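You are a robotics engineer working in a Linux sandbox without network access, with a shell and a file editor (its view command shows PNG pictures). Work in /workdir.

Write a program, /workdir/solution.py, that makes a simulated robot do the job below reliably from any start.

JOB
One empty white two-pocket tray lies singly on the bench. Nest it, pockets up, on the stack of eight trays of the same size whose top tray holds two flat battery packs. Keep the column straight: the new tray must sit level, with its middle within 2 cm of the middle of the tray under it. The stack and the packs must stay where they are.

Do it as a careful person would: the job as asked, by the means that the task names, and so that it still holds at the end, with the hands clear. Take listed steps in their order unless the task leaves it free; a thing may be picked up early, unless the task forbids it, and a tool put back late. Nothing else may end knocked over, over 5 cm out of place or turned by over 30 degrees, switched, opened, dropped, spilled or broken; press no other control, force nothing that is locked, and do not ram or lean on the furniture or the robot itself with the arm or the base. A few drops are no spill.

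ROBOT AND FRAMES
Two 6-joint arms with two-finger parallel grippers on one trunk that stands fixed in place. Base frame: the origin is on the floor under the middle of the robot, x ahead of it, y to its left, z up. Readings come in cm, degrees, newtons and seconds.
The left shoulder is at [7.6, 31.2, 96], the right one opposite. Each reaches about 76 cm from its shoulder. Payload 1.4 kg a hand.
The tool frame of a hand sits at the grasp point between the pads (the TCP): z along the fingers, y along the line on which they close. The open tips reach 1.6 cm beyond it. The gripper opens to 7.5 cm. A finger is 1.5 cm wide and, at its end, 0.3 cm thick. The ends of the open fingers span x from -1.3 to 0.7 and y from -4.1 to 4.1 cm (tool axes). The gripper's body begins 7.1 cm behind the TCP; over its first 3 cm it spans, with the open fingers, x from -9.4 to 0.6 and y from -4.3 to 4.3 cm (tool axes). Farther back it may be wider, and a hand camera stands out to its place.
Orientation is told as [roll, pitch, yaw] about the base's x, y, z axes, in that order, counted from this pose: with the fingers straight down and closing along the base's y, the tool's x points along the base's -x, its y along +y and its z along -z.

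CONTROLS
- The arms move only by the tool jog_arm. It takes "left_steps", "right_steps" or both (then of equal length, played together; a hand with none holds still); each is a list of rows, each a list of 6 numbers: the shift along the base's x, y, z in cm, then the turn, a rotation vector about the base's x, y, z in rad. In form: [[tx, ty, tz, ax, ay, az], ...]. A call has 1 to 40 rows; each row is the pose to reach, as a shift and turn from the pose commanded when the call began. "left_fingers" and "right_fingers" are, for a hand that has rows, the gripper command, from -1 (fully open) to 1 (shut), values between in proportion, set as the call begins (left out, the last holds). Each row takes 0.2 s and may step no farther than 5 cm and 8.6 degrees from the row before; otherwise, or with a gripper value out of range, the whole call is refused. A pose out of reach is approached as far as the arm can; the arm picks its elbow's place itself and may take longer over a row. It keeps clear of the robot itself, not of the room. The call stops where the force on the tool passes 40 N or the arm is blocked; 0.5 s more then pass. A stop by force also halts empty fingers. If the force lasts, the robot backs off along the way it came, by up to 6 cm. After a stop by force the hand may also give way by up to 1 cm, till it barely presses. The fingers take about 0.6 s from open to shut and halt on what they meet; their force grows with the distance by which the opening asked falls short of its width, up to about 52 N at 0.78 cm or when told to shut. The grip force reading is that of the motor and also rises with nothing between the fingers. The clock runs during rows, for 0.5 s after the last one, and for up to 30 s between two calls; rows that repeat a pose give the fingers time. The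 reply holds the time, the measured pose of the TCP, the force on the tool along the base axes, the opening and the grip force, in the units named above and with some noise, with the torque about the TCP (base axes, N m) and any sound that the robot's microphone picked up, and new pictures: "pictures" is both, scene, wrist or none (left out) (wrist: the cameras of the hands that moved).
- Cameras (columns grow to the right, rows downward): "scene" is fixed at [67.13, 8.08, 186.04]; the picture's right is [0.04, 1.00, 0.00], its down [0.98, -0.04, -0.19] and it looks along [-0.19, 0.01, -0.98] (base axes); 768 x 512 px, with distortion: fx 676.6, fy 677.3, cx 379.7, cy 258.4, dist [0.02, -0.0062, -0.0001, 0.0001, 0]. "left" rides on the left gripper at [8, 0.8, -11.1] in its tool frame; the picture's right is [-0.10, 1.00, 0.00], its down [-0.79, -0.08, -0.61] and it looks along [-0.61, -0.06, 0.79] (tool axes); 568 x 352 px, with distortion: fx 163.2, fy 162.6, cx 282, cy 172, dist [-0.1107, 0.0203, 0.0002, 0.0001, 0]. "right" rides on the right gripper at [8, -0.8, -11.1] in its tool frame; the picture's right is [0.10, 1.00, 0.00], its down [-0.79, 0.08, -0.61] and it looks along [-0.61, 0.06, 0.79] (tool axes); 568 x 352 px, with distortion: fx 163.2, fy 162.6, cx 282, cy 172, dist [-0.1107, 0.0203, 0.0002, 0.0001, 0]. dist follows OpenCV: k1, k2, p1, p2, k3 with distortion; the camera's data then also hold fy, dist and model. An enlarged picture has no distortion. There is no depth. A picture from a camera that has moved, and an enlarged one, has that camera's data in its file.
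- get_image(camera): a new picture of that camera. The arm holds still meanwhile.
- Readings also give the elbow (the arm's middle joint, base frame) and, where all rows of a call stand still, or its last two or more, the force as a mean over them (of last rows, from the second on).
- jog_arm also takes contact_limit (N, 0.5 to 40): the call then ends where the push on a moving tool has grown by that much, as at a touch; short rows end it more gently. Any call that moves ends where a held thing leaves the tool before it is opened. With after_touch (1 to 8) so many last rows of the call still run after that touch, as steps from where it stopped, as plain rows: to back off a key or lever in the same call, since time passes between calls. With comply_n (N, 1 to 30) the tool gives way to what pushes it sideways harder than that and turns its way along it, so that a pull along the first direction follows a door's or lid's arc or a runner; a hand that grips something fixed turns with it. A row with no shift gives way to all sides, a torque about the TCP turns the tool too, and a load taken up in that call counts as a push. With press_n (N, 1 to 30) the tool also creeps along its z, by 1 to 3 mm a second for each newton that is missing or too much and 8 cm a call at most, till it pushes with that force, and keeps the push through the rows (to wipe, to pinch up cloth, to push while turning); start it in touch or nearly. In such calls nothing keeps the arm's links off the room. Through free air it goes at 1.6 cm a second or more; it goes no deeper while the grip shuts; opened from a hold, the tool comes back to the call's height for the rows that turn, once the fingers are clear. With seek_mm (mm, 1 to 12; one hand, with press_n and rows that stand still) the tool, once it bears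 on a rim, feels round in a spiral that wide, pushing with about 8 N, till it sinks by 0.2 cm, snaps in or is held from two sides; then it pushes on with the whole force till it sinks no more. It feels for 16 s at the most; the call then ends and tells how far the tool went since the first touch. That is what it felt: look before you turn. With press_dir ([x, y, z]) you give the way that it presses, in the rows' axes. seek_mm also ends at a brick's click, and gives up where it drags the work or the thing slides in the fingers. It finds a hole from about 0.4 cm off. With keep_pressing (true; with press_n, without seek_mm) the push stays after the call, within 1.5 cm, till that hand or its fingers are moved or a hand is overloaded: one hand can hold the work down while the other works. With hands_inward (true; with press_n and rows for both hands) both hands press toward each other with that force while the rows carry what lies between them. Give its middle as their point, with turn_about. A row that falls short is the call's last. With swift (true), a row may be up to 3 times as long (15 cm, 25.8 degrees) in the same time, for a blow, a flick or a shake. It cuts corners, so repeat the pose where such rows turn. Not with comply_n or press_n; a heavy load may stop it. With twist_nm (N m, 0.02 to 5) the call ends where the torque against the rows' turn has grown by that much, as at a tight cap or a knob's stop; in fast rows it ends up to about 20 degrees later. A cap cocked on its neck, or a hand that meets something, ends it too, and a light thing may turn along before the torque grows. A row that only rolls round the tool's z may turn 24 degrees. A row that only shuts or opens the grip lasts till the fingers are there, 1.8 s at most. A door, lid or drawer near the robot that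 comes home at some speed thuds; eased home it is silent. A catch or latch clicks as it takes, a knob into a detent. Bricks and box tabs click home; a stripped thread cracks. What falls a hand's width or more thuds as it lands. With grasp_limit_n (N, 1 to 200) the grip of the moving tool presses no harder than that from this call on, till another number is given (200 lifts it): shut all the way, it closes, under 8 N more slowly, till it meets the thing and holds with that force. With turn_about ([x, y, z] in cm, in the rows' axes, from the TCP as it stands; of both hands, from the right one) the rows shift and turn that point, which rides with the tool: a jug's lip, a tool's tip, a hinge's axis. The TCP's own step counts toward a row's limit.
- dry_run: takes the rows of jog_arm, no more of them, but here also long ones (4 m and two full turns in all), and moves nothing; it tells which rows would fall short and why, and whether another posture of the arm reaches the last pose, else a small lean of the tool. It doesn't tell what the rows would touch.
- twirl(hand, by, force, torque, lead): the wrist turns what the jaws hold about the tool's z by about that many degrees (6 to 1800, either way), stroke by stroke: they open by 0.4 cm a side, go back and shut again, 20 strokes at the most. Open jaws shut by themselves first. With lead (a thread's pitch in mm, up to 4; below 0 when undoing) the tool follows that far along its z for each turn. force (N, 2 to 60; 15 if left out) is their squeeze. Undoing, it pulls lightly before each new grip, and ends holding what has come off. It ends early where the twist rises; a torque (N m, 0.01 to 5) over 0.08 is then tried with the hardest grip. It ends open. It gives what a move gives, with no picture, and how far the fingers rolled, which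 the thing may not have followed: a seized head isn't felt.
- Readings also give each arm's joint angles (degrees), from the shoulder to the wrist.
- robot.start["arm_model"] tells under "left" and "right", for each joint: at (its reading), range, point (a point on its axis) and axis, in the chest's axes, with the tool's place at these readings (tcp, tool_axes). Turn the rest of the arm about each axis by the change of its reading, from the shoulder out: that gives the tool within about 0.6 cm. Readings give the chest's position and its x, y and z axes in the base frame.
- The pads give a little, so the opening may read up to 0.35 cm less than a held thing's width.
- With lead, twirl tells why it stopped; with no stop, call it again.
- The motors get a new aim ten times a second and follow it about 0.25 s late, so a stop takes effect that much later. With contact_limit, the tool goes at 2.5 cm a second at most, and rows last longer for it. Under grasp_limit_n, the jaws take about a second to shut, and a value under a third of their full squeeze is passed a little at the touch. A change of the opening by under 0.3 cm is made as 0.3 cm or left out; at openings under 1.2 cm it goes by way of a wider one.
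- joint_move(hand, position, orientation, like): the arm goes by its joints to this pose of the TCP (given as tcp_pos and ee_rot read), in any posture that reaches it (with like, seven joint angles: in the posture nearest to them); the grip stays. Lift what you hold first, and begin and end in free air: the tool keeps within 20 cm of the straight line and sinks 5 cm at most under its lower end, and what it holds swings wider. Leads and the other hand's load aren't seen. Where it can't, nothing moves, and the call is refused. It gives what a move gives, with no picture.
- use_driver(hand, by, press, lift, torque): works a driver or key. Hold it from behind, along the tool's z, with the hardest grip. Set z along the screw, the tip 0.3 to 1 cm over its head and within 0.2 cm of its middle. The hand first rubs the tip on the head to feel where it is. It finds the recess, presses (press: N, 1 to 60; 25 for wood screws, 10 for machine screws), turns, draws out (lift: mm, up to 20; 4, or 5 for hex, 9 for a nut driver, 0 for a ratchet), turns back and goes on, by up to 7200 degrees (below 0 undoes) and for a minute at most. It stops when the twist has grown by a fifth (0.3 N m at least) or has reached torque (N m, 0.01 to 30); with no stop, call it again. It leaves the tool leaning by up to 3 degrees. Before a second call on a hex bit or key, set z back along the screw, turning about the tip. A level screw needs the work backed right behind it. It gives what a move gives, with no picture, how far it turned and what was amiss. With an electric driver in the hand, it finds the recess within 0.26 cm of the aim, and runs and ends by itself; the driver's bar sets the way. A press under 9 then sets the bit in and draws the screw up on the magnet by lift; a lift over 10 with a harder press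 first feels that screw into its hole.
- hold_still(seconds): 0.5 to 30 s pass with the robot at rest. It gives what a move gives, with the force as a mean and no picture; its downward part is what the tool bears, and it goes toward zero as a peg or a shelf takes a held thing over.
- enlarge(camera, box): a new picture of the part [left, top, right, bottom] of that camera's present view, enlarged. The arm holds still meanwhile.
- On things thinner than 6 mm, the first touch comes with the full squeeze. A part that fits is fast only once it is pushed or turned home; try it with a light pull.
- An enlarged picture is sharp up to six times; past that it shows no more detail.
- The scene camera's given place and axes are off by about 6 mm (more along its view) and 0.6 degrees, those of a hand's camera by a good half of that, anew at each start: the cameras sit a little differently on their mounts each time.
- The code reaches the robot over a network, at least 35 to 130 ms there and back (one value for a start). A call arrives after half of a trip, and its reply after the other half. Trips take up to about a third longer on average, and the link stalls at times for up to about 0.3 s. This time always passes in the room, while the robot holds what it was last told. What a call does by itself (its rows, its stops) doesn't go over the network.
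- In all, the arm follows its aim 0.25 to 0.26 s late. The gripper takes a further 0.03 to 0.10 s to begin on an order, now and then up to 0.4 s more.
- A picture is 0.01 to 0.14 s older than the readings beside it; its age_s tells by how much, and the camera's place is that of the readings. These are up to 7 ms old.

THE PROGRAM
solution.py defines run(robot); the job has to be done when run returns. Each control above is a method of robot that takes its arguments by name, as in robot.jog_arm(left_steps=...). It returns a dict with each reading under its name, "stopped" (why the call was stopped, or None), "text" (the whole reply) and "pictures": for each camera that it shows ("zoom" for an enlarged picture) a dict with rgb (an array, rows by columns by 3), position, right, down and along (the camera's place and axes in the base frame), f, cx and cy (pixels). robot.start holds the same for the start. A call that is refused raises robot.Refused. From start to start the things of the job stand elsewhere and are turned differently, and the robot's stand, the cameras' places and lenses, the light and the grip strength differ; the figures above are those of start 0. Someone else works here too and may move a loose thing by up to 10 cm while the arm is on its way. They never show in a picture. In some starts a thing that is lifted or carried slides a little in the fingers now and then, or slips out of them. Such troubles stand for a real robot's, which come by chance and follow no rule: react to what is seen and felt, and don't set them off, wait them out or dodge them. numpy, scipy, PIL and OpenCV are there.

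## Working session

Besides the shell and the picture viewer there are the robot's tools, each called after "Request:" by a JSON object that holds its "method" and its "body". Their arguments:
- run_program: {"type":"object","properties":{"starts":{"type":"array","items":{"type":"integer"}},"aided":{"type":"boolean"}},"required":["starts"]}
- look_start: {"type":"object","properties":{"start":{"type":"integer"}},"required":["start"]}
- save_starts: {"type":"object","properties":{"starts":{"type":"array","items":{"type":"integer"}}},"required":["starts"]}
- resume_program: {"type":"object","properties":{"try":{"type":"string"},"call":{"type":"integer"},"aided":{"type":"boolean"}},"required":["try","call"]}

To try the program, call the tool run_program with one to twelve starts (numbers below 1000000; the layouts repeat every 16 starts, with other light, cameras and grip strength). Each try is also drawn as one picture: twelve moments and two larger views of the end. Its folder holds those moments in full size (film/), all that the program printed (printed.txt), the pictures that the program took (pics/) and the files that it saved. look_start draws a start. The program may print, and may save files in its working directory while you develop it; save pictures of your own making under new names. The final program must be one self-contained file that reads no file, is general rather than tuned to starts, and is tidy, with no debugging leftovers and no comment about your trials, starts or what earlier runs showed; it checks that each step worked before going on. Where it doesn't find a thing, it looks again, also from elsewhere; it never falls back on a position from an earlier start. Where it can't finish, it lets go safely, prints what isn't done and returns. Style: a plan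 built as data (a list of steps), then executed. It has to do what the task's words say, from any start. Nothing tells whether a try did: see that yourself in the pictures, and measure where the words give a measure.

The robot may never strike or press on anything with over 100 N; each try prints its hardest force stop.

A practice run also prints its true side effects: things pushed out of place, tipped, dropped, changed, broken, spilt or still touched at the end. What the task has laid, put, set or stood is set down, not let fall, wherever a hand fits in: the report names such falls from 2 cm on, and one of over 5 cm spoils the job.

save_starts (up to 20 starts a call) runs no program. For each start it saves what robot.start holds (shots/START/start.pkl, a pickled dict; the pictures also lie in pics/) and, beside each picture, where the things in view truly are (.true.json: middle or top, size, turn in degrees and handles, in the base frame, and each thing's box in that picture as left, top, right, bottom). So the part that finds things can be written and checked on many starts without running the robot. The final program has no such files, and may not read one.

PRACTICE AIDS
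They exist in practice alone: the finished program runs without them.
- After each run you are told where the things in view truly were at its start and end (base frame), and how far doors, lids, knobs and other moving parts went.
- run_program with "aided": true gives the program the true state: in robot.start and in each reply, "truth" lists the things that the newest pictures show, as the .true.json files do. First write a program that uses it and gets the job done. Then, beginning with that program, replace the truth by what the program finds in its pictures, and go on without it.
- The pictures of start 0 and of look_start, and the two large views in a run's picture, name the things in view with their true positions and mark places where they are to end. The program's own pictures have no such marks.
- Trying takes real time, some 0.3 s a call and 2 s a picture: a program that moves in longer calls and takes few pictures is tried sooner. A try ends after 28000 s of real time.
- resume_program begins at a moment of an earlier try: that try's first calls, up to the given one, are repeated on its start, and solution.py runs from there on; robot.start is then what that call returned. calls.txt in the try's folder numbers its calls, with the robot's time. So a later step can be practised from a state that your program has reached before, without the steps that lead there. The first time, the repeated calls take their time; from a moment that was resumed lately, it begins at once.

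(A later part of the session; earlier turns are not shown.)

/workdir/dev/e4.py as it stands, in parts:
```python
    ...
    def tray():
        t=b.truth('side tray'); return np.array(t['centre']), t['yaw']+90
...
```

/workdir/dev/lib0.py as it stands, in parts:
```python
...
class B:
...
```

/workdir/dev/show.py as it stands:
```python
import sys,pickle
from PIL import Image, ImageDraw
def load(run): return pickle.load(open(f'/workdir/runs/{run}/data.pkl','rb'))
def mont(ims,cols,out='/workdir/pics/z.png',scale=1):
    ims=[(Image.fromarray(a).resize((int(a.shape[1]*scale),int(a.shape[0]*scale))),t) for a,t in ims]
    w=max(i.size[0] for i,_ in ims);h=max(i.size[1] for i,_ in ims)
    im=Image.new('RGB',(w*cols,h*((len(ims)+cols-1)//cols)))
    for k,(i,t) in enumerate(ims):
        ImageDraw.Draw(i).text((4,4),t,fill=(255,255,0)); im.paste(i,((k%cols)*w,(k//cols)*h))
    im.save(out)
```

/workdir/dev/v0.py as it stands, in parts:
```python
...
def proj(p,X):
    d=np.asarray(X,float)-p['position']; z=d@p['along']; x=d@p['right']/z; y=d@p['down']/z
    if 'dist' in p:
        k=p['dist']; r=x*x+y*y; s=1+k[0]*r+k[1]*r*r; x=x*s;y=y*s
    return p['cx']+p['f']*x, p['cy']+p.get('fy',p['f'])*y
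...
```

View /workdir/pics/z.png

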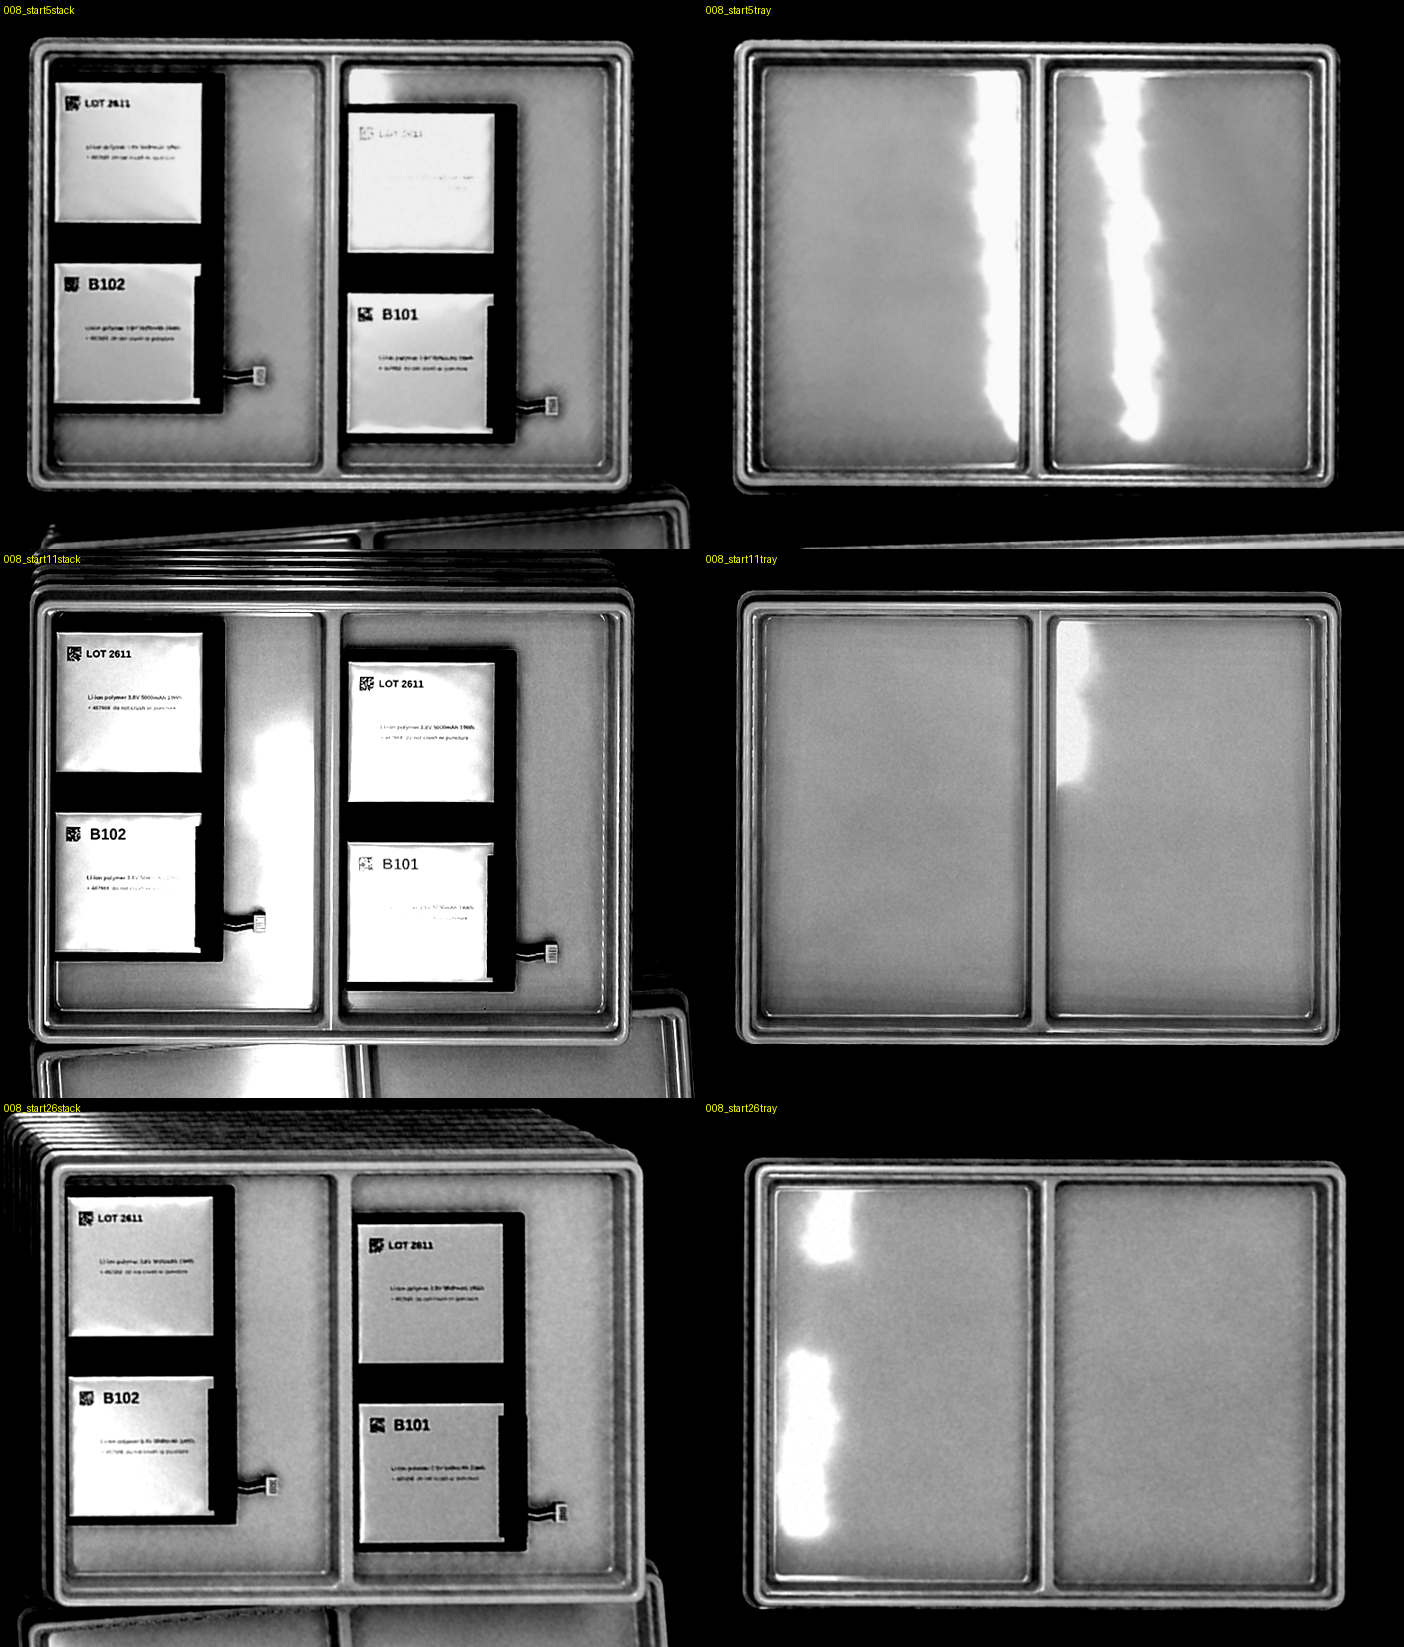

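```bash
cd /workdir/dev; python3 -c "
import pickle, numpy as np
M={}
for i in range(56):
    s=pickle.load(open(f'../shots/{i}/start.pkl','rb'))
    for c in ('scene','left','right'):
        p=s['pictures'][c]; M.setdefault((c,p.get('model'),p['rgb'].shape),[]).append([p['f'],p['cx'],p['cy'],*p['dist']])
for k,v in M.items(): v=np.array(v); print(k,len(v),v.min(0),v.max(0))
"
cat > p1_vision.py <<'EOF'
"""Nest the single empty tray on the stack whose top tray holds the two battery packs.

Units are cm and radians. A pose is a 4 x 4 matrix in the base frame. A tray's frame sits in
the middle of its underside, x along its length (away from the robot) and z up.
"""
from dataclasses import dataclass

import cv2
import numpy as np
from scipy import ndimage
from scipy.optimize import least_squares
from scipy.spatial.transform import Rotation

# The tray.
HALF = np.array([17.0, 12.75])      # half its length and width
HEIGHT = 1.7
PITCH = 1.3                         # from one nested tray to the next
FLANGE = (0.0, 0.42)                # (inset from the outline, height) of the outer flange,
SHOULDER = (0.38, 1.65)             # of the rim's outer top edge
CREST = (0.6, 1.68)                 # and of the middle of the rim's top
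DIVIDER_HEIGHT = 1.25
STACKED = 8
BENCH = 76.0                        # nominal; the fits measure the true heights


# ------------------------------------------------------------------------------- geometry

def turn(vector):
    return Rotation.from_rotvec(vector).as_matrix()


def pose(position=(0, 0, 0), rotation=None, yaw=0.0):
    T = np.eye(4)
    T[:3, :3] = turn([0, 0, yaw]) if rotation is None else rotation
    T[:3, 3] = position
    return T


def apply(T, points):
    return np.asarray(points, float) @ T[:3, :3].T + T[:3, 3]


def inverse(T):
    return np.linalg.inv(T)


def nudged(T, step):
    """T shifted by step[:3] and turned about its own origin by step[3:], in base axes."""
    return pose(T[:3, 3] + step[:3], turn(step[3:]) @ T[:3, :3])


def step_between(A, B):
    """The step with nudged(A, step) == B."""
    return np.r_[B[:3, 3] - A[:3, 3], Rotation.from_matrix(B[:3, :3] @ A[:3, :3].T).as_rotvec()]


def yaw_of(T):
    return np.arctan2(T[1, 0], T[0, 0])


def tilt_of(T):
    return np.arccos(np.clip(T[2, 2], -1, 1))


def corners(T, margin=0.0, height=0.0):
    a, b = HALF + margin
    return apply(T, [[a, b, height], [-a, b, height], [-a, -b, height], [a, -b, height]])


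def spread(shift, rise, tilt_deg, yaw_deg):
    """Columns: the one-sigma steps by which a guessed pose may be off."""
    return np.diag([shift, shift, rise, *np.radians([tilt_deg, tilt_deg, yaw_deg])])


def unit(v):
    return v / np.linalg.norm(v, axis=-1, keepdims=True)


# --------------------------------------------------------------------------------- vision

class View:
    """A picture with its camera."""

    def __init__(self, picture):
        self.rgb = np.asarray(picture["rgb"])
        self.origin = np.array(picture["position"], float)
        axes = np.array([picture["right"], picture["down"], picture["along"]], float)
        self.axes = Rotation.from_matrix(axes).as_matrix()
        self.focal = np.array([picture["f"], picture.get("fy", picture["f"])], float)
        self.centre = np.array([picture["cx"], picture["cy"]], float)
        self.dist = np.array(picture.get("dist", np.zeros(5)), float)
        self.grey = self.rgb.astype(np.float32).mean(axis=2)
        self.blue = self.rgb[..., 2].astype(np.float32)     # parts trays best from bench and floor

    def project(self, points):
        local = (points - self.origin) @ self.axes.T
        depth = np.where(local[..., 2] > 0.5, local[..., 2], np.nan)
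        x, y = local[..., 0] / depth, local[..., 1] / depth
        k1, k2, p1, p2, k3 = self.dist
        r2 = x * x + y * y
        gain = 1 + r2 * (k1 + r2 * (k2 + r2 * k3))
        gain = np.where(gain > 0.6, gain, np.nan)
        bent = np.stack([x * gain + 2 * p1 * x * y + p2 * (r2 + 2 * x * x),
                         y * gain + 2 * p2 * x * y + p1 * (r2 + 2 * y * y)], axis=-1)
        return bent * self.focal + self.centre

    def sample(self, image, points):
        """The image's values where the points show; NaN outside the picture."""
        pixels = np.nan_to_num(self.project(points), nan=-9.0).clip(-9, 9999).astype(np.float32)
        grid = pixels.reshape(len(pixels), -1, 2)
        values = cv2.remap(image, grid, None, cv2.INTER_LINEAR,
                           borderMode=cv2.BORDER_CONSTANT, borderValue=np.nan)
        return values.reshape(points.shape[:-1])

    def box_round(self, points):
        pixels = self.project(points)
        size = self.rgb.shape[1::-1]
        low, high = np.nanmin(pixels, axis=0), np.nanmax(pixels, axis=0)
        return [int(v) for v in (*np.clip(low, 0, size), *np.clip(high, 0, size))]


def tray_pieces(length=2.8):
    """The tray's four sides and its divider, cut into short straight pieces."""
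    middles, outward, side = [], [], []
    for index, (axis, sign) in enumerate([(0, 1), (0, -1), (1, 1), (1, -1), (0, 0)]):
        span = HALF[1 - axis] - 1.5
        count = round(2 * span / length)
        for along in (np.arange(count) + 0.5) * 2 * span / count - span:
            middle, normal = np.zeros(3), np.zeros(3)
            middle[axis], middle[1 - axis] = sign * HALF[axis], along
            normal[axis] = sign or 1
            middles.append(middle)
            outward.append(normal)
            side.append(index)
    return np.array(middles), np.array(outward), np.array(side)


PIECES, OUTWARD, SIDE = tray_pieces()
DIVIDER = SIDE == 4
UP = np.array([0.0, 0.0, 1.0])
GRAIN = 0.04                        # spacing of the samples across a piece


def pocket_points(sign):
    x, y = np.meshgrid(sign * np.linspace(1.2, HALF[0] - 1.8, 30),
                       np.linspace(-1, 1, 44) * (HALF[1] - 1.8))
    return np.stack([x, y, np.full_like(x, 0.5)], axis=-1)


POCKETS = np.stack([pocket_points(-1), pocket_points(1)])


def on_rim(where):
    return PIECES - where[0] * OUTWARD + where[1] * UP


def shifted(rows, distance):
    return ndimage.shift(rows, (0, -round(distance / GRAIN)), order=0, mode="nearest")


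class Outline:
    """The tray's border against anything darker."""

    @staticmethod
    def points(eye):
        ray = on_rim(SHOULDER) - eye
        slope = (ray * OUTWARD).sum(axis=1) / np.maximum(-ray[:, 2], 0.1)
        hidden = slope * (SHOULDER[1] - FLANGE[1]) > SHOULDER[0] - FLANGE[0]
        return np.where(hidden[:, None], on_rim(SHOULDER), on_rim(FLANGE))

    @staticmethod
    def response(profiles, pixel):
        rows = []
        for profile, size in zip(np.minimum(profiles, 0.8), pixel / GRAIN):
            fall = -ndimage.gaussian_filter1d(profile, size, order=1) * size * 2.5
            inside = ndimage.minimum_filter1d(profile, int(3 * size) + 1)
            rows.append(fall * (np.roll(inside, int(3.5 * size)) > 0.42))
        return np.where(DIVIDER[:, None], np.nan, np.array(rows) / 0.25)

    channel = "blue"


class Crest:
    """The bright tops of the rim and the divider, which show against white trays too."""

    @staticmethod
    def points(eye):
        return np.where(DIVIDER[:, None], PIECES + DIVIDER_HEIGHT * UP, on_rim(CREST))

    @staticmethod
    def response(profiles, pixel):
        smooth = ndimage.gaussian_filter1d(np.clip(profiles, 0.7, 1.2), 0.09 / GRAIN, axis=1)
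        rows = []
        for top, foot in ((0.1, 0.38), (0.2, 0.52)):
            rise = shifted(smooth, -top) - shifted(smooth, -foot)
            fall = shifted(smooth, top) - shifted(smooth, foot)
            rows.append(np.sqrt(np.clip(rise, 0, 0.3) * np.clip(fall, 0, 0.3)))
        return np.where(DIVIDER[:, None], rows[1], rows[0]) / 0.1

    channel = "grey"


@dataclass
class Fit:
    pose: np.ndarray
    found: np.ndarray               # for each piece, whether it shows where the pose puts it
    visible: np.ndarray             # and whether it lies in the picture
    residual: np.ndarray
    doubt: float                    # how far a corner may be off

    @property
    def share(self):
        return self.found.sum() / max(self.visible.sum(), 1)

    @property
    def sides(self):
        return int((np.bincount(SIDE, self.found) >= 2).sum())


def scan(view, T, feature, reach):
    """How well each piece's feature shows at each offset, and how a step moves the pieces."""
    image = getattr(view, feature.channel)
    floor = view.sample(image, apply(T, POCKETS))
    level = np.nanpercentile(floor, 60) if np.isfinite(floor).any() else 255.0
    points = apply(T, feature.points(apply(inverse(T), view.origin)))
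    along = np.cross(UP, OUTWARD) @ T[:3, :3].T
    across = unit(np.cross(along, view.origin - points))
    count = int((reach + 1.0) / GRAIN)
    offsets = np.arange(-count, count + 1) * GRAIN
    grid = (points[:, None, None] + offsets[:, None, None] * across[:, None, None]
            + np.linspace(-1.3, 1.3, 14)[:, None] * along[:, None, None])
    profiles = view.sample(image, grid).mean(axis=2) / max(level, 1.0)
    pixel = np.linalg.norm(points - view.origin, axis=1) / view.focal[0]
    return offsets, feature.response(profiles, pixel), np.c_[across, np.cross(points - T[:3, 3], across)]


def likeliest_step(offsets, response, jacobian, doubt):
    """Random search, narrowing down, for the step that puts most pieces on their feature."""
    random = np.random.default_rng(0)
    effect = jacobian @ doubt
    scale = np.linalg.norm(effect, axis=1).mean()
    merit = np.clip(np.nan_to_num(response), 0, 1)
    trials = 1.2 * random.standard_normal((30000, doubt.shape[1]))
    for blur in (0.16, 0.1, 0.06, 0.035, 0.02):
        width = max(blur * scale / GRAIN, 1.0)
        table = ndimage.gaussian_filter1d(ndimage.maximum_filter1d(merit, int(width) * 2 + 1, axis=1),
                                          width, axis=1)
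        columns = np.rint((trials @ effect.T - offsets[0]) / GRAIN).astype(int)
        score = table[np.arange(len(table)), columns.clip(0, len(offsets) - 1)].sum(axis=1)
        best = trials[np.argsort(0.12 * (trials ** 2).sum(axis=1) - score)[:150]]
        trials = np.repeat(best, 50, axis=0)
        trials[1:] += 2 * blur * random.standard_normal(trials[1:].shape)
    return doubt @ best[0]


def nearest_peaks(offsets, response, expected, window):
    """Each piece's strongest feature near the expected offset; NaN where there is none."""
    values = np.nan_to_num(response)
    peak = (values > 0.35) & (values >= np.roll(values, 1, 1)) & (values > np.roll(values, -1, 1))
    peak &= np.abs(offsets - expected[:, None]) <= window[:, None]
    column = np.argmax(values * peak, axis=1).clip(1, len(offsets) - 2)
    before, top, after = (values[np.arange(len(values)), column + k] for k in (-1, 0, 1))
    fine = 0.5 * (after - before) / np.maximum(2 * top - before - after, 1e-6)
    return np.where(peak.any(axis=1), offsets[column] + GRAIN * fine, np.nan)


def fit_tray(view, guess, doubt, feature, bias=0.0):
    """The tray's pose near the guess. bias: where each piece seems to lie beside its true place."""
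    T, bias = guess, bias + np.zeros(len(PIECES))
    for part in (1.0, 0.3):
        jacobian = scan(view, T, feature, 0.0)[2]
        reach = 3 * part * np.linalg.norm(jacobian @ doubt, axis=1).max()
        T = nudged(T, likeliest_step(*scan(view, T, feature, min(reach, 10.0)), part * doubt))
    pixel = np.linalg.norm(apply(T, PIECES) - view.origin, axis=1) / view.focal[0]
    noise = 0.02 + 0.15 * pixel
    prior = np.linalg.inv(doubt @ doubt.T)
    for width in (6, 4, 3, 2, 2, 2):
        offsets, response, jacobian = scan(view, T, feature, 0.6)
        residual = nearest_peaks(offsets, response, bias, 0.1 + width * noise) - bias
        error = np.nan_to_num(residual)
        weight = np.isfinite(residual) / (noise ** 2 + (error / width * 1.5) ** 2)
        normal = jacobian.T @ (weight[:, None] * jacobian) + prior
        T = nudged(T, np.linalg.solve(normal, jacobian.T @ (weight * error) + prior @ step_between(T, guess)))
    variance = np.diag(np.linalg.inv(normal))
    return Fit(T, np.abs(np.nan_to_num(residual, nan=9.0)) < 3.5 * noise,
               np.isfinite(response[:, len(offsets) // 2]), residual,
               np.sqrt(variance[:3].sum() + HALF[0] ** 2 * variance[3:].sum()))
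EOF
cat > t1.py <<'EOF'
from p1_vision import *
from show import *
import time,sys
def truth(d,n):
    t=[t for t in d['truth'] if t['name']==n]
    if not t: t=[t for t in d['reading']['truth'] if t['name']==n]
    t=t[0]; return pose(np.array(t['centre'])-[0,0,.85],yaw=np.radians(t['yaw']+90)),t
def fmt(T): 
    e=Rotation.from_matrix(T[:3,:3]).as_euler('xyz',degrees=True); return ' '.join(f'{v:6.2f}' for v in [*T[:3,3],*e])
def draw(v,f,feature):
    im=v.rgb.copy(); P=apply(f.pose,feature.points(apply(inverse(f.pose),v.origin)))
    for p,ok,vis in zip(v.project(P),f.found,f.visible):
        if vis and np.isfinite(p).all(): cv2.circle(im,(int(p[0]*16),int(p[1]*16)),32,(0,200,0) if ok else (255,0,0),-1,cv2.LINE_AA,4)
    return im
if __name__=='__main__':
  ims=[]
  for r in ['008_start2','008_start11','008_start26','008_start5','008_start24','008_start15']:
    print(r)
    for d in load(r):
        if d['name']!='zoom' or d['tag'] in('high','tray'): continue
        v=View(d['pic']); t0=time.time()
        if d['tag']=='stack':
            G,t=truth(d,'left tray'); f=fit_tray(v,G,spread(1.2,1.2,.7,1.5),Crest); S=f.pose; GS=G
            print('  stack ',fmt(inverse(G)@S),f.found.sum(),f.sides,round(f.doubt,3),np.round([np.nanmedian(f.residual[SIDE==k]) for k in range(5)],3),round(np.nanstd(f.residual),3),round(time.time()-t0,2))
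        else:
            G,t=truth(d,'side tray')
            if G[2,3]<80: continue
            f=fit_tray(v,S@inverse(GS)@nudged(G,np.r_[.5,-.6,.4,0,0,.02]),spread(1,1,3,2.5),Crest)
            rel=inverse(S)@f.pose; c=apply(GS@rel,[0,0,.85])
            print(f"  {d['tag']:6}",fmt(rel),f.found.sum(),f.sides,round(f.doubt,3),'err',np.round(c-t['centre'],2),t['tilt'],round(np.degrees(tilt_of(rel)),1),round(np.nanstd(f.residual),3))
            ims.append((draw(v,f,Crest),r+d['tag']))
  mont(ims[:12],4,scale=.6)
EOF
python3 t1.py
```

```text
('scene', 'radial', (512, 768, 3)) 56 [ 4.082e+02  3.797e+02  2.584e+02  2.000e-02 -6.200e-03 -1.000e-04
  1.000e-04  0.000e+00] [ 6.841e+02  3.797e+02  2.584e+02  2.000e-02 -6.200e-03 -1.000e-04
  1.000e-04  0.000e+00]
('left', 'radial', (352, 568, 3)) 56 [ 1.632e+02  2.820e+02  1.720e+02 -1.107e-01  2.030e-02  2.000e-04
  1.000e-04  0.000e+00] [ 1.632e+02  2.820e+02  1.720e+02 -1.107e-01  2.030e-02  2.000e-04
  1.000e-04  0.000e+00]
('right', 'radial', (352, 568, 3)) 56 [ 1.632e+02  2.820e+02  1.720e+02 -1.107e-01  2.030e-02  2.000e-04
  1.000e-04  0.000e+00] [ 1.632e+02  2.820e+02  1.720e+02 -1.107e-01  2.030e-02  2.000e-04
  1.000e-04  0.000e+00]
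008_start2
  stack   -0.31  -0.80  -0.62  -0.13   0.57   0.78 45 5 0.078 [-0.001  0.     0.001  0.002 -0.001] 0.024 0.16
  over     0.32   1.60   6.41   3.02  -1.93   2.46 38 5 0.131 err [ 0.04  0.04 -0.1 ] 4 3.6 0.037
  low      0.12  -0.71   2.44   0.48  -2.53  -0.06 38 5 0.142 err [ 0.06 -0.02 -0.17] 3 2.6 0.045
  down     0.26  -0.85   2.29  -1.06  -3.64  -0.26 30 4 0.142 err [ 0.18 -0.14 -0.31] 4 3.8 0.053
  end      0.82  -0.56   1.66  -0.05  -0.10  -0.25 45 5 0.08 err [-0.    0.01 -0.04] 0 0.1 0.016
008_start11
  stack   -0.91  -0.36  -1.04   0.25  -0.27  -0.09 40 5 0.118 [ 0.009 -0.053  0.     0.002 -0.013] 0.042 0.14
  over    -0.21   0.00   6.67   1.77  -3.64   0.03 36 5 0.117 err [ 0.04  0.39 -0.23] 4 4.1 0.035
  low      0.26  -0.10   2.86  -0.70  -3.39  -0.51 33 5 0.127 err [0.01 0.2  0.26] 4 3.5 0.016
  down     0.35  -0.15   3.11  -0.66  -4.47  -0.83 34 5 0.125 err [-0.02  0.15  0.21] 5 4.5 0.02
  end      1.25   0.28   1.66   0.03  -0.51  -0.26 44 5 0.095 err [-0.05  0.13  0.06] 1 0.5 0.023
008_start26
  stack    0.28  -1.00  -1.32  -0.41   0.41   0.12 46 5 0.111 [ 0.01  -0.02   0.005  0.003 -0.062] 0.027 0.13
  over    -0.37  -0.53   5.77   1.07  -1.27  -2.07 34 5 0.172 err [-0.01 -0.03 -0.13] 1 1.7 0.019
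  low     -0.09   0.64   2.21   0.52  -0.73  -0.30 34 5 0.179 err [ 0.02  0.04 -0.09] 1 0.9 0.021
  down     0.31   0.85   1.87   0.93  -2.02   0.15 35 5 0.178 err [ 0.    0.03 -0.13] 2 2.2 0.026
  end      0.83   0.78   1.71  -0.01  -0.11   0.00 46 5 0.112 err [-0.05  0.05  0.01] 0 0.1 0.026
008_start5
  stack   -1.13   0.47  -0.10   0.73   0.75  -0.35 46 5 0.137 [-0.002  0.005 -0.005 -0.008  0.008] 0.012 0.13
008_start24
  stack    0.14   0.05   0.62   0.01  -0.05   0.15 46 5 0.127 [-0.027  0.003  0.011  0.009  0.034] 0.02 0.14
008_start15
  stack    1.16  -0.61  -0.26  -0.14  -0.38   0.92 46 5 0.128 [-0.002 -0.013  0.008  0.007 -0.009] 0.012 0.12
```

```bash
cd /workdir/dev; cat > t2.py <<'EOF'
from t1 import *
def strips(v,T,feature=Crest):
    class Raw(feature):
        response=staticmethod(lambda p,px:p)
    o,p,_=scan(v,T,Raw,.6); _,r,_=scan(v,T,feature,.6)
    a=np.clip((np.nan_to_num(p)-.6)/.7,0,1); b=np.clip(np.nan_to_num(r)/2,0,1)
    im=np.dstack([np.hstack([a,b])]*3); n=len(o)
    im[:,n//2,2]=0; im[:,n+n//2,2]=0; im[:,n//2,0]=1; im[:,n+n//2,0]=1
    return cv2.resize((im*255).astype('u1'),None,fx=2.3,fy=7,interpolation=cv2.INTER_NEAREST)
if __name__=='__main__':
  ims=[]
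  for r in ['008_start11','008_start2','008_start26']:
    for d in load(r):
        if d['tag'] not in('stack','over','low','end'): continue
        v=View(d['pic'])
        if d['tag']=='stack':
            G,t=truth(d,'left tray'); f=fit_tray(v,G,spread(1.2,1.2,.7,1.5),Crest); S=f.pose; GS=G
        else:
            G,t=truth(d,'side tray'); f=fit_tray(v,S@inverse(GS)@G,spread(1,1,3,2.5),Crest)
        ims.append((strips(v,f.pose),r+d['tag']))
  mont(ims,4)
EOF
python3 t2.py
```

```text
(no output)
```

View /workdir/pics/z.png

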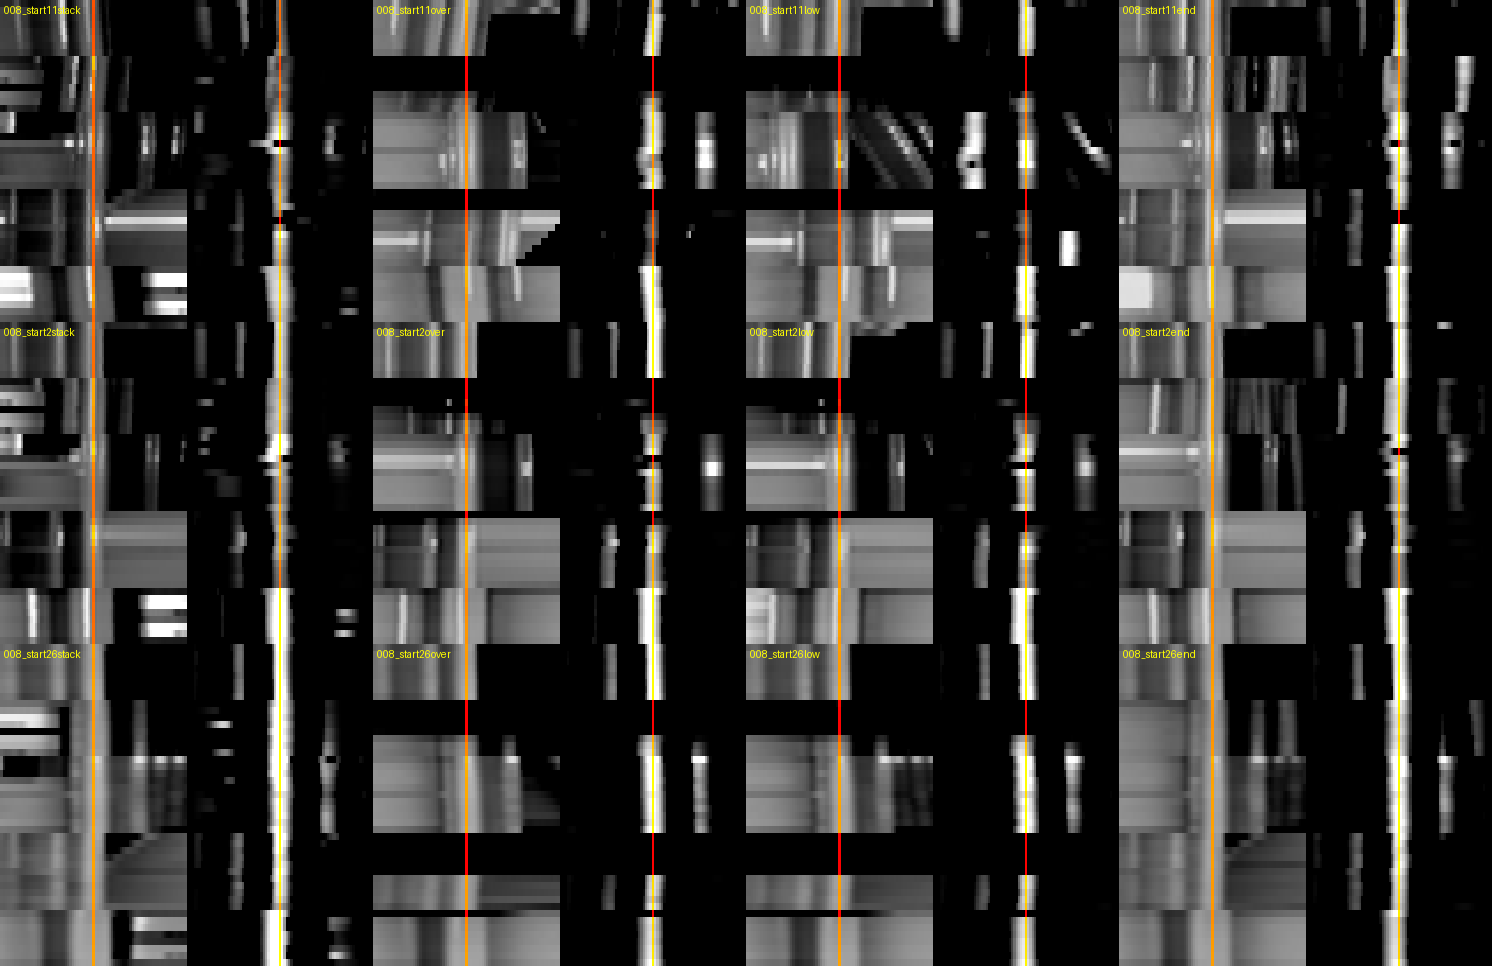

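```bash
cd /workdir/dev; python3 - <<'EOF'
s=open('p1_vision.py').read()
a=s.index('        smooth = ndimage.gaussian_filter1d(np.clip(profiles, 0.7, 1.2)'); b=s.index('    channel = "grey"')
s=s[:a]+'''        matt = ndimage.grey_opening(np.nan_to_num(profiles), size=(1, 7))      # without thin glints
        sigma = 0.09 / GRAIN
        slope = ndimage.gaussian_filter1d(matt, sigma, axis=1, order=1) * sigma * 2.5
        rise, fall = (np.where(DIVIDER[:, None], shifted(slope, sign * 0.34), shifted(slope, sign * 0.24))
                      for sign in (-1, 1))
        rise, fall = np.maximum(rise, 0), np.maximum(-fall, 0)
        both = np.sqrt(rise * fall)         # peaks midway between the two edges, whatever their sizes
        weaker, top, bright = (ndimage.maximum_filter1d(rows, 9, axis=1)
                               for rows in (np.minimum(rise, fall), both, matt))
        response = both * weaker / np.maximum(top * bright, 1e-6) * (bright > 0.55) / 0.07
        return np.where(np.isfinite(profiles), response, np.nan)

'''+s[b:]
s=s.replace('level = np.nanpercentile(floor, 60)','level = np.nanpercentile(floor, 50)')
open('p1_vision.py','w').write(s)
s=open('t1.py').read()
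s=s.replace("S=f.pose; GS=G\n","S=f.pose; GS=G; bias=np.array([np.nanmedian(f.residual[SIDE==k]) for k in range(5)])[SIDE]*int(sys.argv[1])\n").replace("spread(1,1,3,2.5),Crest)","spread(1,1,3,2.5),Crest,bias)")
open('t1.py','w').write(s)
EOF
python3 t1.py 0; python3 t1.py 1 | grep err; python3 t2.py
```

```text
008_start2
  stack   -0.36   0.27  -0.57  -0.57   0.76   0.65 46 5 0.079 [ 0.002 -0.006 -0.002 -0.    -0.003] 0.013 0.13
  over     0.08   1.52   7.05   0.30  -1.15   1.96 40 5 0.117 err [-0.18  0.01  0.55] 4 1.2 0.031
  low      0.05  -0.61   2.57   0.71  -2.64   0.06 41 5 0.093 err [-0.01  0.08 -0.03] 3 2.7 0.01
  down     0.24  -1.49   2.14   2.82  -4.67   0.43 41 5 0.11 err [ 0.12 -0.84 -0.47] 4 5.5 0.03
  end      0.84  -0.58   1.63   0.11  -0.14  -0.24 46 5 0.08 err [ 0.01 -0.01 -0.07] 0 0.2 0.022
008_start11
  stack   -0.97  -0.19  -0.75   0.54   0.17  -0.27 44 5 0.089 [ 0.006 -0.001  0.001  0.004 -0.008] 0.022 0.11
  over    -0.28  -0.32   6.87  -1.73  -3.12  -0.24 34 5 0.124 err [-0.04  0.12 -0.03] 4 3.6 0.03
  low      0.25   0.46   3.06  -5.01  -3.22  -0.63 33 5 0.154 err [0.02 0.83 0.46] 4 6.0 0.028
  down     0.41  -0.36   2.72  -0.91  -4.83  -0.67 35 5 0.127 err [ 0.03 -0.06 -0.18] 5 4.9 0.022
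  end      1.28   0.17   1.45  -0.11  -0.88  -0.10 44 5 0.087 err [-0.03  0.02 -0.15] 1 0.9 0.014
008_start26
  stack    0.33  -1.02  -1.38  -0.42   0.48   0.14 46 5 0.115 [ 0.01  -0.029  0.009  0.006 -0.053] 0.032 0.11
  over    -0.42  -0.50   5.85   1.13  -1.30  -2.07 35 5 0.159 err [-0.06  0.   -0.05] 1 1.7 0.013
  low     -0.15   0.69   2.32   0.57  -0.71  -0.30 35 5 0.158 err [-0.04  0.09  0.02] 1 0.9 0.015
  down     0.24   0.89   1.98   1.00  -2.05   0.17 36 5 0.156 err [-0.06  0.07 -0.02] 2 2.3 0.015
  end      0.79   0.81   1.76   0.01  -0.18   0.02 46 5 0.11 err [-0.08  0.08  0.06] 0 0.2 0.024
008_start5
  stack   -1.13   0.44   0.01   1.09   0.66  -0.30 46 5 0.14 [ 0.006  0.034 -0.017 -0.019  0.015] 0.022 0.12
008_start24
  stack    0.13   0.06   0.54   0.04   0.30   0.15 46 5 0.125 [-0.023 -0.002  0.008  0.011  0.017] 0.019 0.14
008_start15
  stack    1.18  -0.64  -0.28  -0.43  -0.32   0.89 46 5 0.128 [ 0.002 -0.01   0.002  0.002 -0.012] 0.01 0.13
  over     0.08   1.53   7.06   0.31  -1.14   1.96 40 5 0.115 err [-0.18  0.02  0.56] 4 1.2 0.03
  low      0.05  -0.60   2.58   0.71  -2.62   0.06 41 5 0.092 err [-0.01  0.09 -0.02] 3 2.7 0.009
  down     0.24  -1.49   2.14   2.82  -4.67   0.43 41 5 0.112 err [ 0.12 -0.84 -0.46] 4 5.5 0.03
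  end      0.83  -0.57   1.64   0.11  -0.12  -0.25 46 5 0.079 err [ 0.01  0.   -0.06] 0 0.2 0.021
  over    -0.27  -0.34   6.84  -1.75  -3.16  -0.22 34 5 0.124 err [-0.03  0.1  -0.06] 4 3.6 0.03
  low      0.26   0.44   3.02  -5.02  -3.24  -0.61 33 5 0.151 err [0.03 0.8  0.42] 4 6.0 0.028
  down     0.41  -0.37   2.70  -0.91  -4.82  -0.66 35 5 0.125 err [ 0.03 -0.07 -0.2 ] 5 4.9 0.021
  end      1.28   0.16   1.43  -0.11  -0.86  -0.10 44 5 0.086 err [-0.03  0.01 -0.17] 1 0.9 0.012
  over    -0.47  -0.45   5.98   1.24  -1.06  -2.07 35 5 0.164 err [-0.1   0.05  0.08] 1 1.6 0.017
  low     -0.21   0.74   2.49   0.73  -0.43  -0.31 35 5 0.162 err [-0.09  0.14  0.19] 1 0.8 0.015
  down     0.18   0.95   2.15   1.16  -1.76   0.15 36 5 0.158 err [-0.11  0.12  0.15] 2 2.1 0.02
  end      0.76   0.84   1.84   0.17  -0.13   0.02 46 5 0.102 err [-0.12  0.11  0.14] 0 0.2 0.014
```

```bash
cd /workdir/dev; python3 - <<'EOF'
s=open('p1_vision.py').read()
s=s.replace("size=(1, 7))      # without thin glints","size=(1, 8))      # without thin glints")
s=s.replace('''        return np.where(np.isfinite(profiles), response, np.nan)
''','''        inner = shifted(ndimage.maximum_filter1d(response, int(0.8 / GRAIN), axis=1), -1.0)
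        response = np.where(DIVIDER[:, None], response, response ** 2 / (response + inner + 1e-6))
        return np.where(np.isfinite(profiles), response, np.nan)
''')
s=s.replace("    merit = np.clip(np.nan_to_num(response), 0, 1)\n","    merit = np.tanh(np.nan_to_num(response).clip(0) / 1.2)\n")
s=s.replace('ndimage.grey_opening(np.nan_to_num(profiles), size=(1, 8))','ndimage.grey_opening(np.nan_to_num(profiles), size=(1, 9))')
open('p1_vision.py','w').write(s)
EOF
cat > t3.py <<'EOF'
from t1 import *
rng=np.random.default_rng(1)
for r in ['008_start2','008_start11','008_start26','008_start5','008_start24','008_start15']:
    for d in load(r):
        if d['name']!='zoom': continue
        v=View(d['pic'])
        if d['tag']=='stack':
            G,t=truth(d,'left tray'); f=fit_tray(v,G,spread(1.2,1.2,.7,1.5),Crest); S=f.pose; GS=G; D=spread(1.2,1.2,.7,1.5)
        else:
            G,t=truth(d,'side tray'); D=spread(1,1,3,2.5)
            if G[2,3]<80 and d['tag']!='tray': continue
        G0=S@inverse(GS)@G; f=fit_tray(v,G0,D,Crest)
        rel=inverse(S)@f.pose; c=apply(GS@rel,[0,0,.85]); dev=[]
        for k in range(6):
            n=rng.standard_normal(6)*.8
            if d['tag']=='stack': n[3:5]=0
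            g=fit_tray(v,nudged(G0,D@n),D,Crest); dev.append(np.abs(corners(g.pose)-corners(f.pose)).max())
        print(r[4:],f"{d['tag']:6}",f.found.sum(),f.sides,'err',np.round(c-t['centre'],2),t['tilt'],round(np.degrees(tilt_of(rel)),1),round(np.nanstd(f.residual),3),np.round(dev,1))
EOF
python3 t3.py
```

```text
start2 stack  34 4 err [-0.   -0.    0.01] 0 0.1 0.025 [0.  0.  1.4 0.  0.  0. ]
start2 tray   46 5 err [ 0.17  0.18 -0.14] 0 0.2 0.019 [0. 0. 0. 0. 0. 0.]
start2 high   40 5 err [ 0.19  0.13 -0.27] 2 2.7 0.035 [0. 0. 0. 0. 0. 0.]
start2 over   32 5 err [-0.15  2.32  0.69] 4 1.2 0.037 [3.2 3.3 3.3 1.7 0.  3.2]
start2 low    37 5 err [ 0.12  0.19 -0.54] 3 5.0 0.027 [0.  0.  0.  1.6 0.  1.6]
start2 down   40 5 err [ 0.18  0.18 -0.51] 4 5.2 0.03 [0. 0. 0. 0. 0. 0.]
start2 end    44 5 err [ 0.09  0.22 -0.4 ] 0 3.3 0.045 [0.  0.  1.4 1.5 0.  0. ]
start11 stack  41 5 err [-0.  0.  0.] 0 0.0 0.023 [0. 0. 0. 0. 0. 0.]
start11 tray   46 5 err [ 0.11 -0.02 -0.41] 0 0.3 0.015 [0. 0. 0. 0. 0. 0.]
start11 high   40 5 err [ 0.1   0.01 -0.44] 4 3.6 0.011 [0.  0.  0.1 0.  0.  0. ]
start11 over   34 5 err [-0.04  0.14  0.03] 4 3.5 0.027 [0. 0. 0. 0. 0. 0.]
start11 low    34 5 err [ 0.05  0.04 -0.02] 4 3.8 0.013 [0.  0.  0.1 0.  0.  0. ]
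start11 down   35 5 err [ 0.02 -0.08 -0.21] 5 4.9 0.009 [0. 0. 0. 0. 0. 0.]
start11 end    44 5 err [-0.03  0.03 -0.11] 1 0.8 0.017 [0. 0. 0. 0. 0. 0.]
start26 stack  46 5 err [ 0.   -0.   -0.01] 0 0.0 0.026 [0. 0. 0. 0. 0. 0.]
start26 tray   46 5 err [-0.01  0.27  0.37] 0 0.2 0.035 [0.  0.  0.  0.  0.1 0. ]
start26 high   37 5 err [-0.1   0.21  0.42] 2 1.6 0.02 [0. 0. 0. 0. 0. 0.]
start26 over   34 5 err [-0.05  0.01 -0.05] 1 1.7 0.02 [0. 0. 0. 0. 0. 0.]
start26 low    35 5 err [-0.02  0.08  0.01] 1 0.9 0.023 [0. 0. 0. 0. 0. 0.]
start26 down   35 5 err [-0.05  0.08 -0.01] 2 2.2 0.022 [0. 0. 0. 0. 0. 0.]
start26 end    46 5 err [-0.05  0.06  0.02] 0 0.1 0.026 [0. 0. 0. 0. 0. 0.]
start5 stack  46 5 err [-0.   -0.    0.02] 0 0.3 0.017 [0. 0. 0. 0. 0. 0.]
start5 tray   46 5 err [ 0.12  0.12 -0.11] 0 2.6 0.027 [0. 0. 0. 0. 0. 0.]
start24 stack  46 5 err [ 0.  0. -0.] 0 0.0 0.012 [0. 0. 0. 0. 0. 0.]
start24 tray   43 5 err [ 0.12  0.15 -0.15] 0 0.5 0.016 [0.1 0.  0.  0.1 0.1 0. ]
start15 stack  46 5 err [ 0.    0.   -0.01] 0 0.1 0.008 [0. 0. 0. 0. 0. 0.]
start15 tray   46 5 err [ 0.1   0.17 -0.15] 0 1.4 0.024 [0. 0. 0. 0. 0. 0.]
```

```bash
cd /workdir/dev; cat > t4.py <<'EOF'
from t1 import *
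import pickle
class Old(Crest):
    @staticmethod
    def response(profiles, pixel):
        smooth = ndimage.gaussian_filter1d(np.clip(profiles, 0.7, 1.2), 0.09 / GRAIN, axis=1)
        rows = []
        for top, foot in ((0.1, 0.38), (0.2, 0.52)):
            rise = shifted(smooth, -top) - shifted(smooth, -foot)
            fall = shifted(smooth, top) - shifted(smooth, foot)
            rows.append(np.sqrt(np.clip(rise, 0, 0.3) * np.clip(fall, 0, 0.3)))
        return np.where(DIVIDER[:, None], rows[1], rows[0]) / 0.07
class Raw(Crest):
    response=staticmethod(lambda p,px:p)
items=[];rows=[]
for r in ['008_start2','008_start11','008_start26','008_start5','008_start24','008_start15']:
    for d in load(r):
        if d['name']!='zoom': continue
        v=View(d['pic'])
        if d['tag']=='stack':
            G,t=truth(d,'left tray'); f=fit_tray(v,G,spread(1.2,1.2,.6,1.5),Old); S=f.pose; GS=G
        else:
            G,t=truth(d,'side tray')
            if G[2,3]<80 and d['tag']!='tray': continue
            f=fit_tray(v,S@inverse(GS)@G,spread(.3,.4,2.5 if t['tilt'] else .3,1),Old)
        items.append((r,d['tag'],d['pic'],f.pose,f.found))
        o,p,_=scan(v,f.pose,Raw,1.5); ray=Crest.points(0)-apply(inverse(f.pose),v.origin)
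        phi=np.degrees(np.arctan2((ray*OUTWARD).sum(1),-ray[:,2]))
        for k in range(5):
            m=(SIDE==k)&f.found
            if m.sum()>=3 and d['tag'] in('tray','high','end','stack'): rows.append((k==4,np.mean(phi[m]),np.nanmedian(p[m],0),d['tag']))
pickle.dump(items,open('items.pkl','wb'))
ims=[]
for div in (False,True):
  for tags in (('tray','high'),('end','stack')):
    R=sorted([x for x in rows if x[0]==div and x[3] in tags],key=lambda x:x[1])
    a=np.clip((np.nan_to_num(np.array([x[2] for x in R]))-.5)/.75,0,1)
    im=cv2.resize((np.dstack([a]*3)*255).astype('u1'),None,fx=3.5,fy=18,interpolation=cv2.INTER_NEAREST)
    for i,x in enumerate(R): cv2.putText(im,f'{x[1]:.0f}',(405,i*18+13),0,.45,(255,255,0))
    for k in range(-4,5): im[:8,int((len(o)//2+k*.5/GRAIN+.5)*3.5)]=(255,0,0)
    ims.append((im,''))
mont(ims,4)
EOF
python3 t4.py
```

```text
(no output)
```

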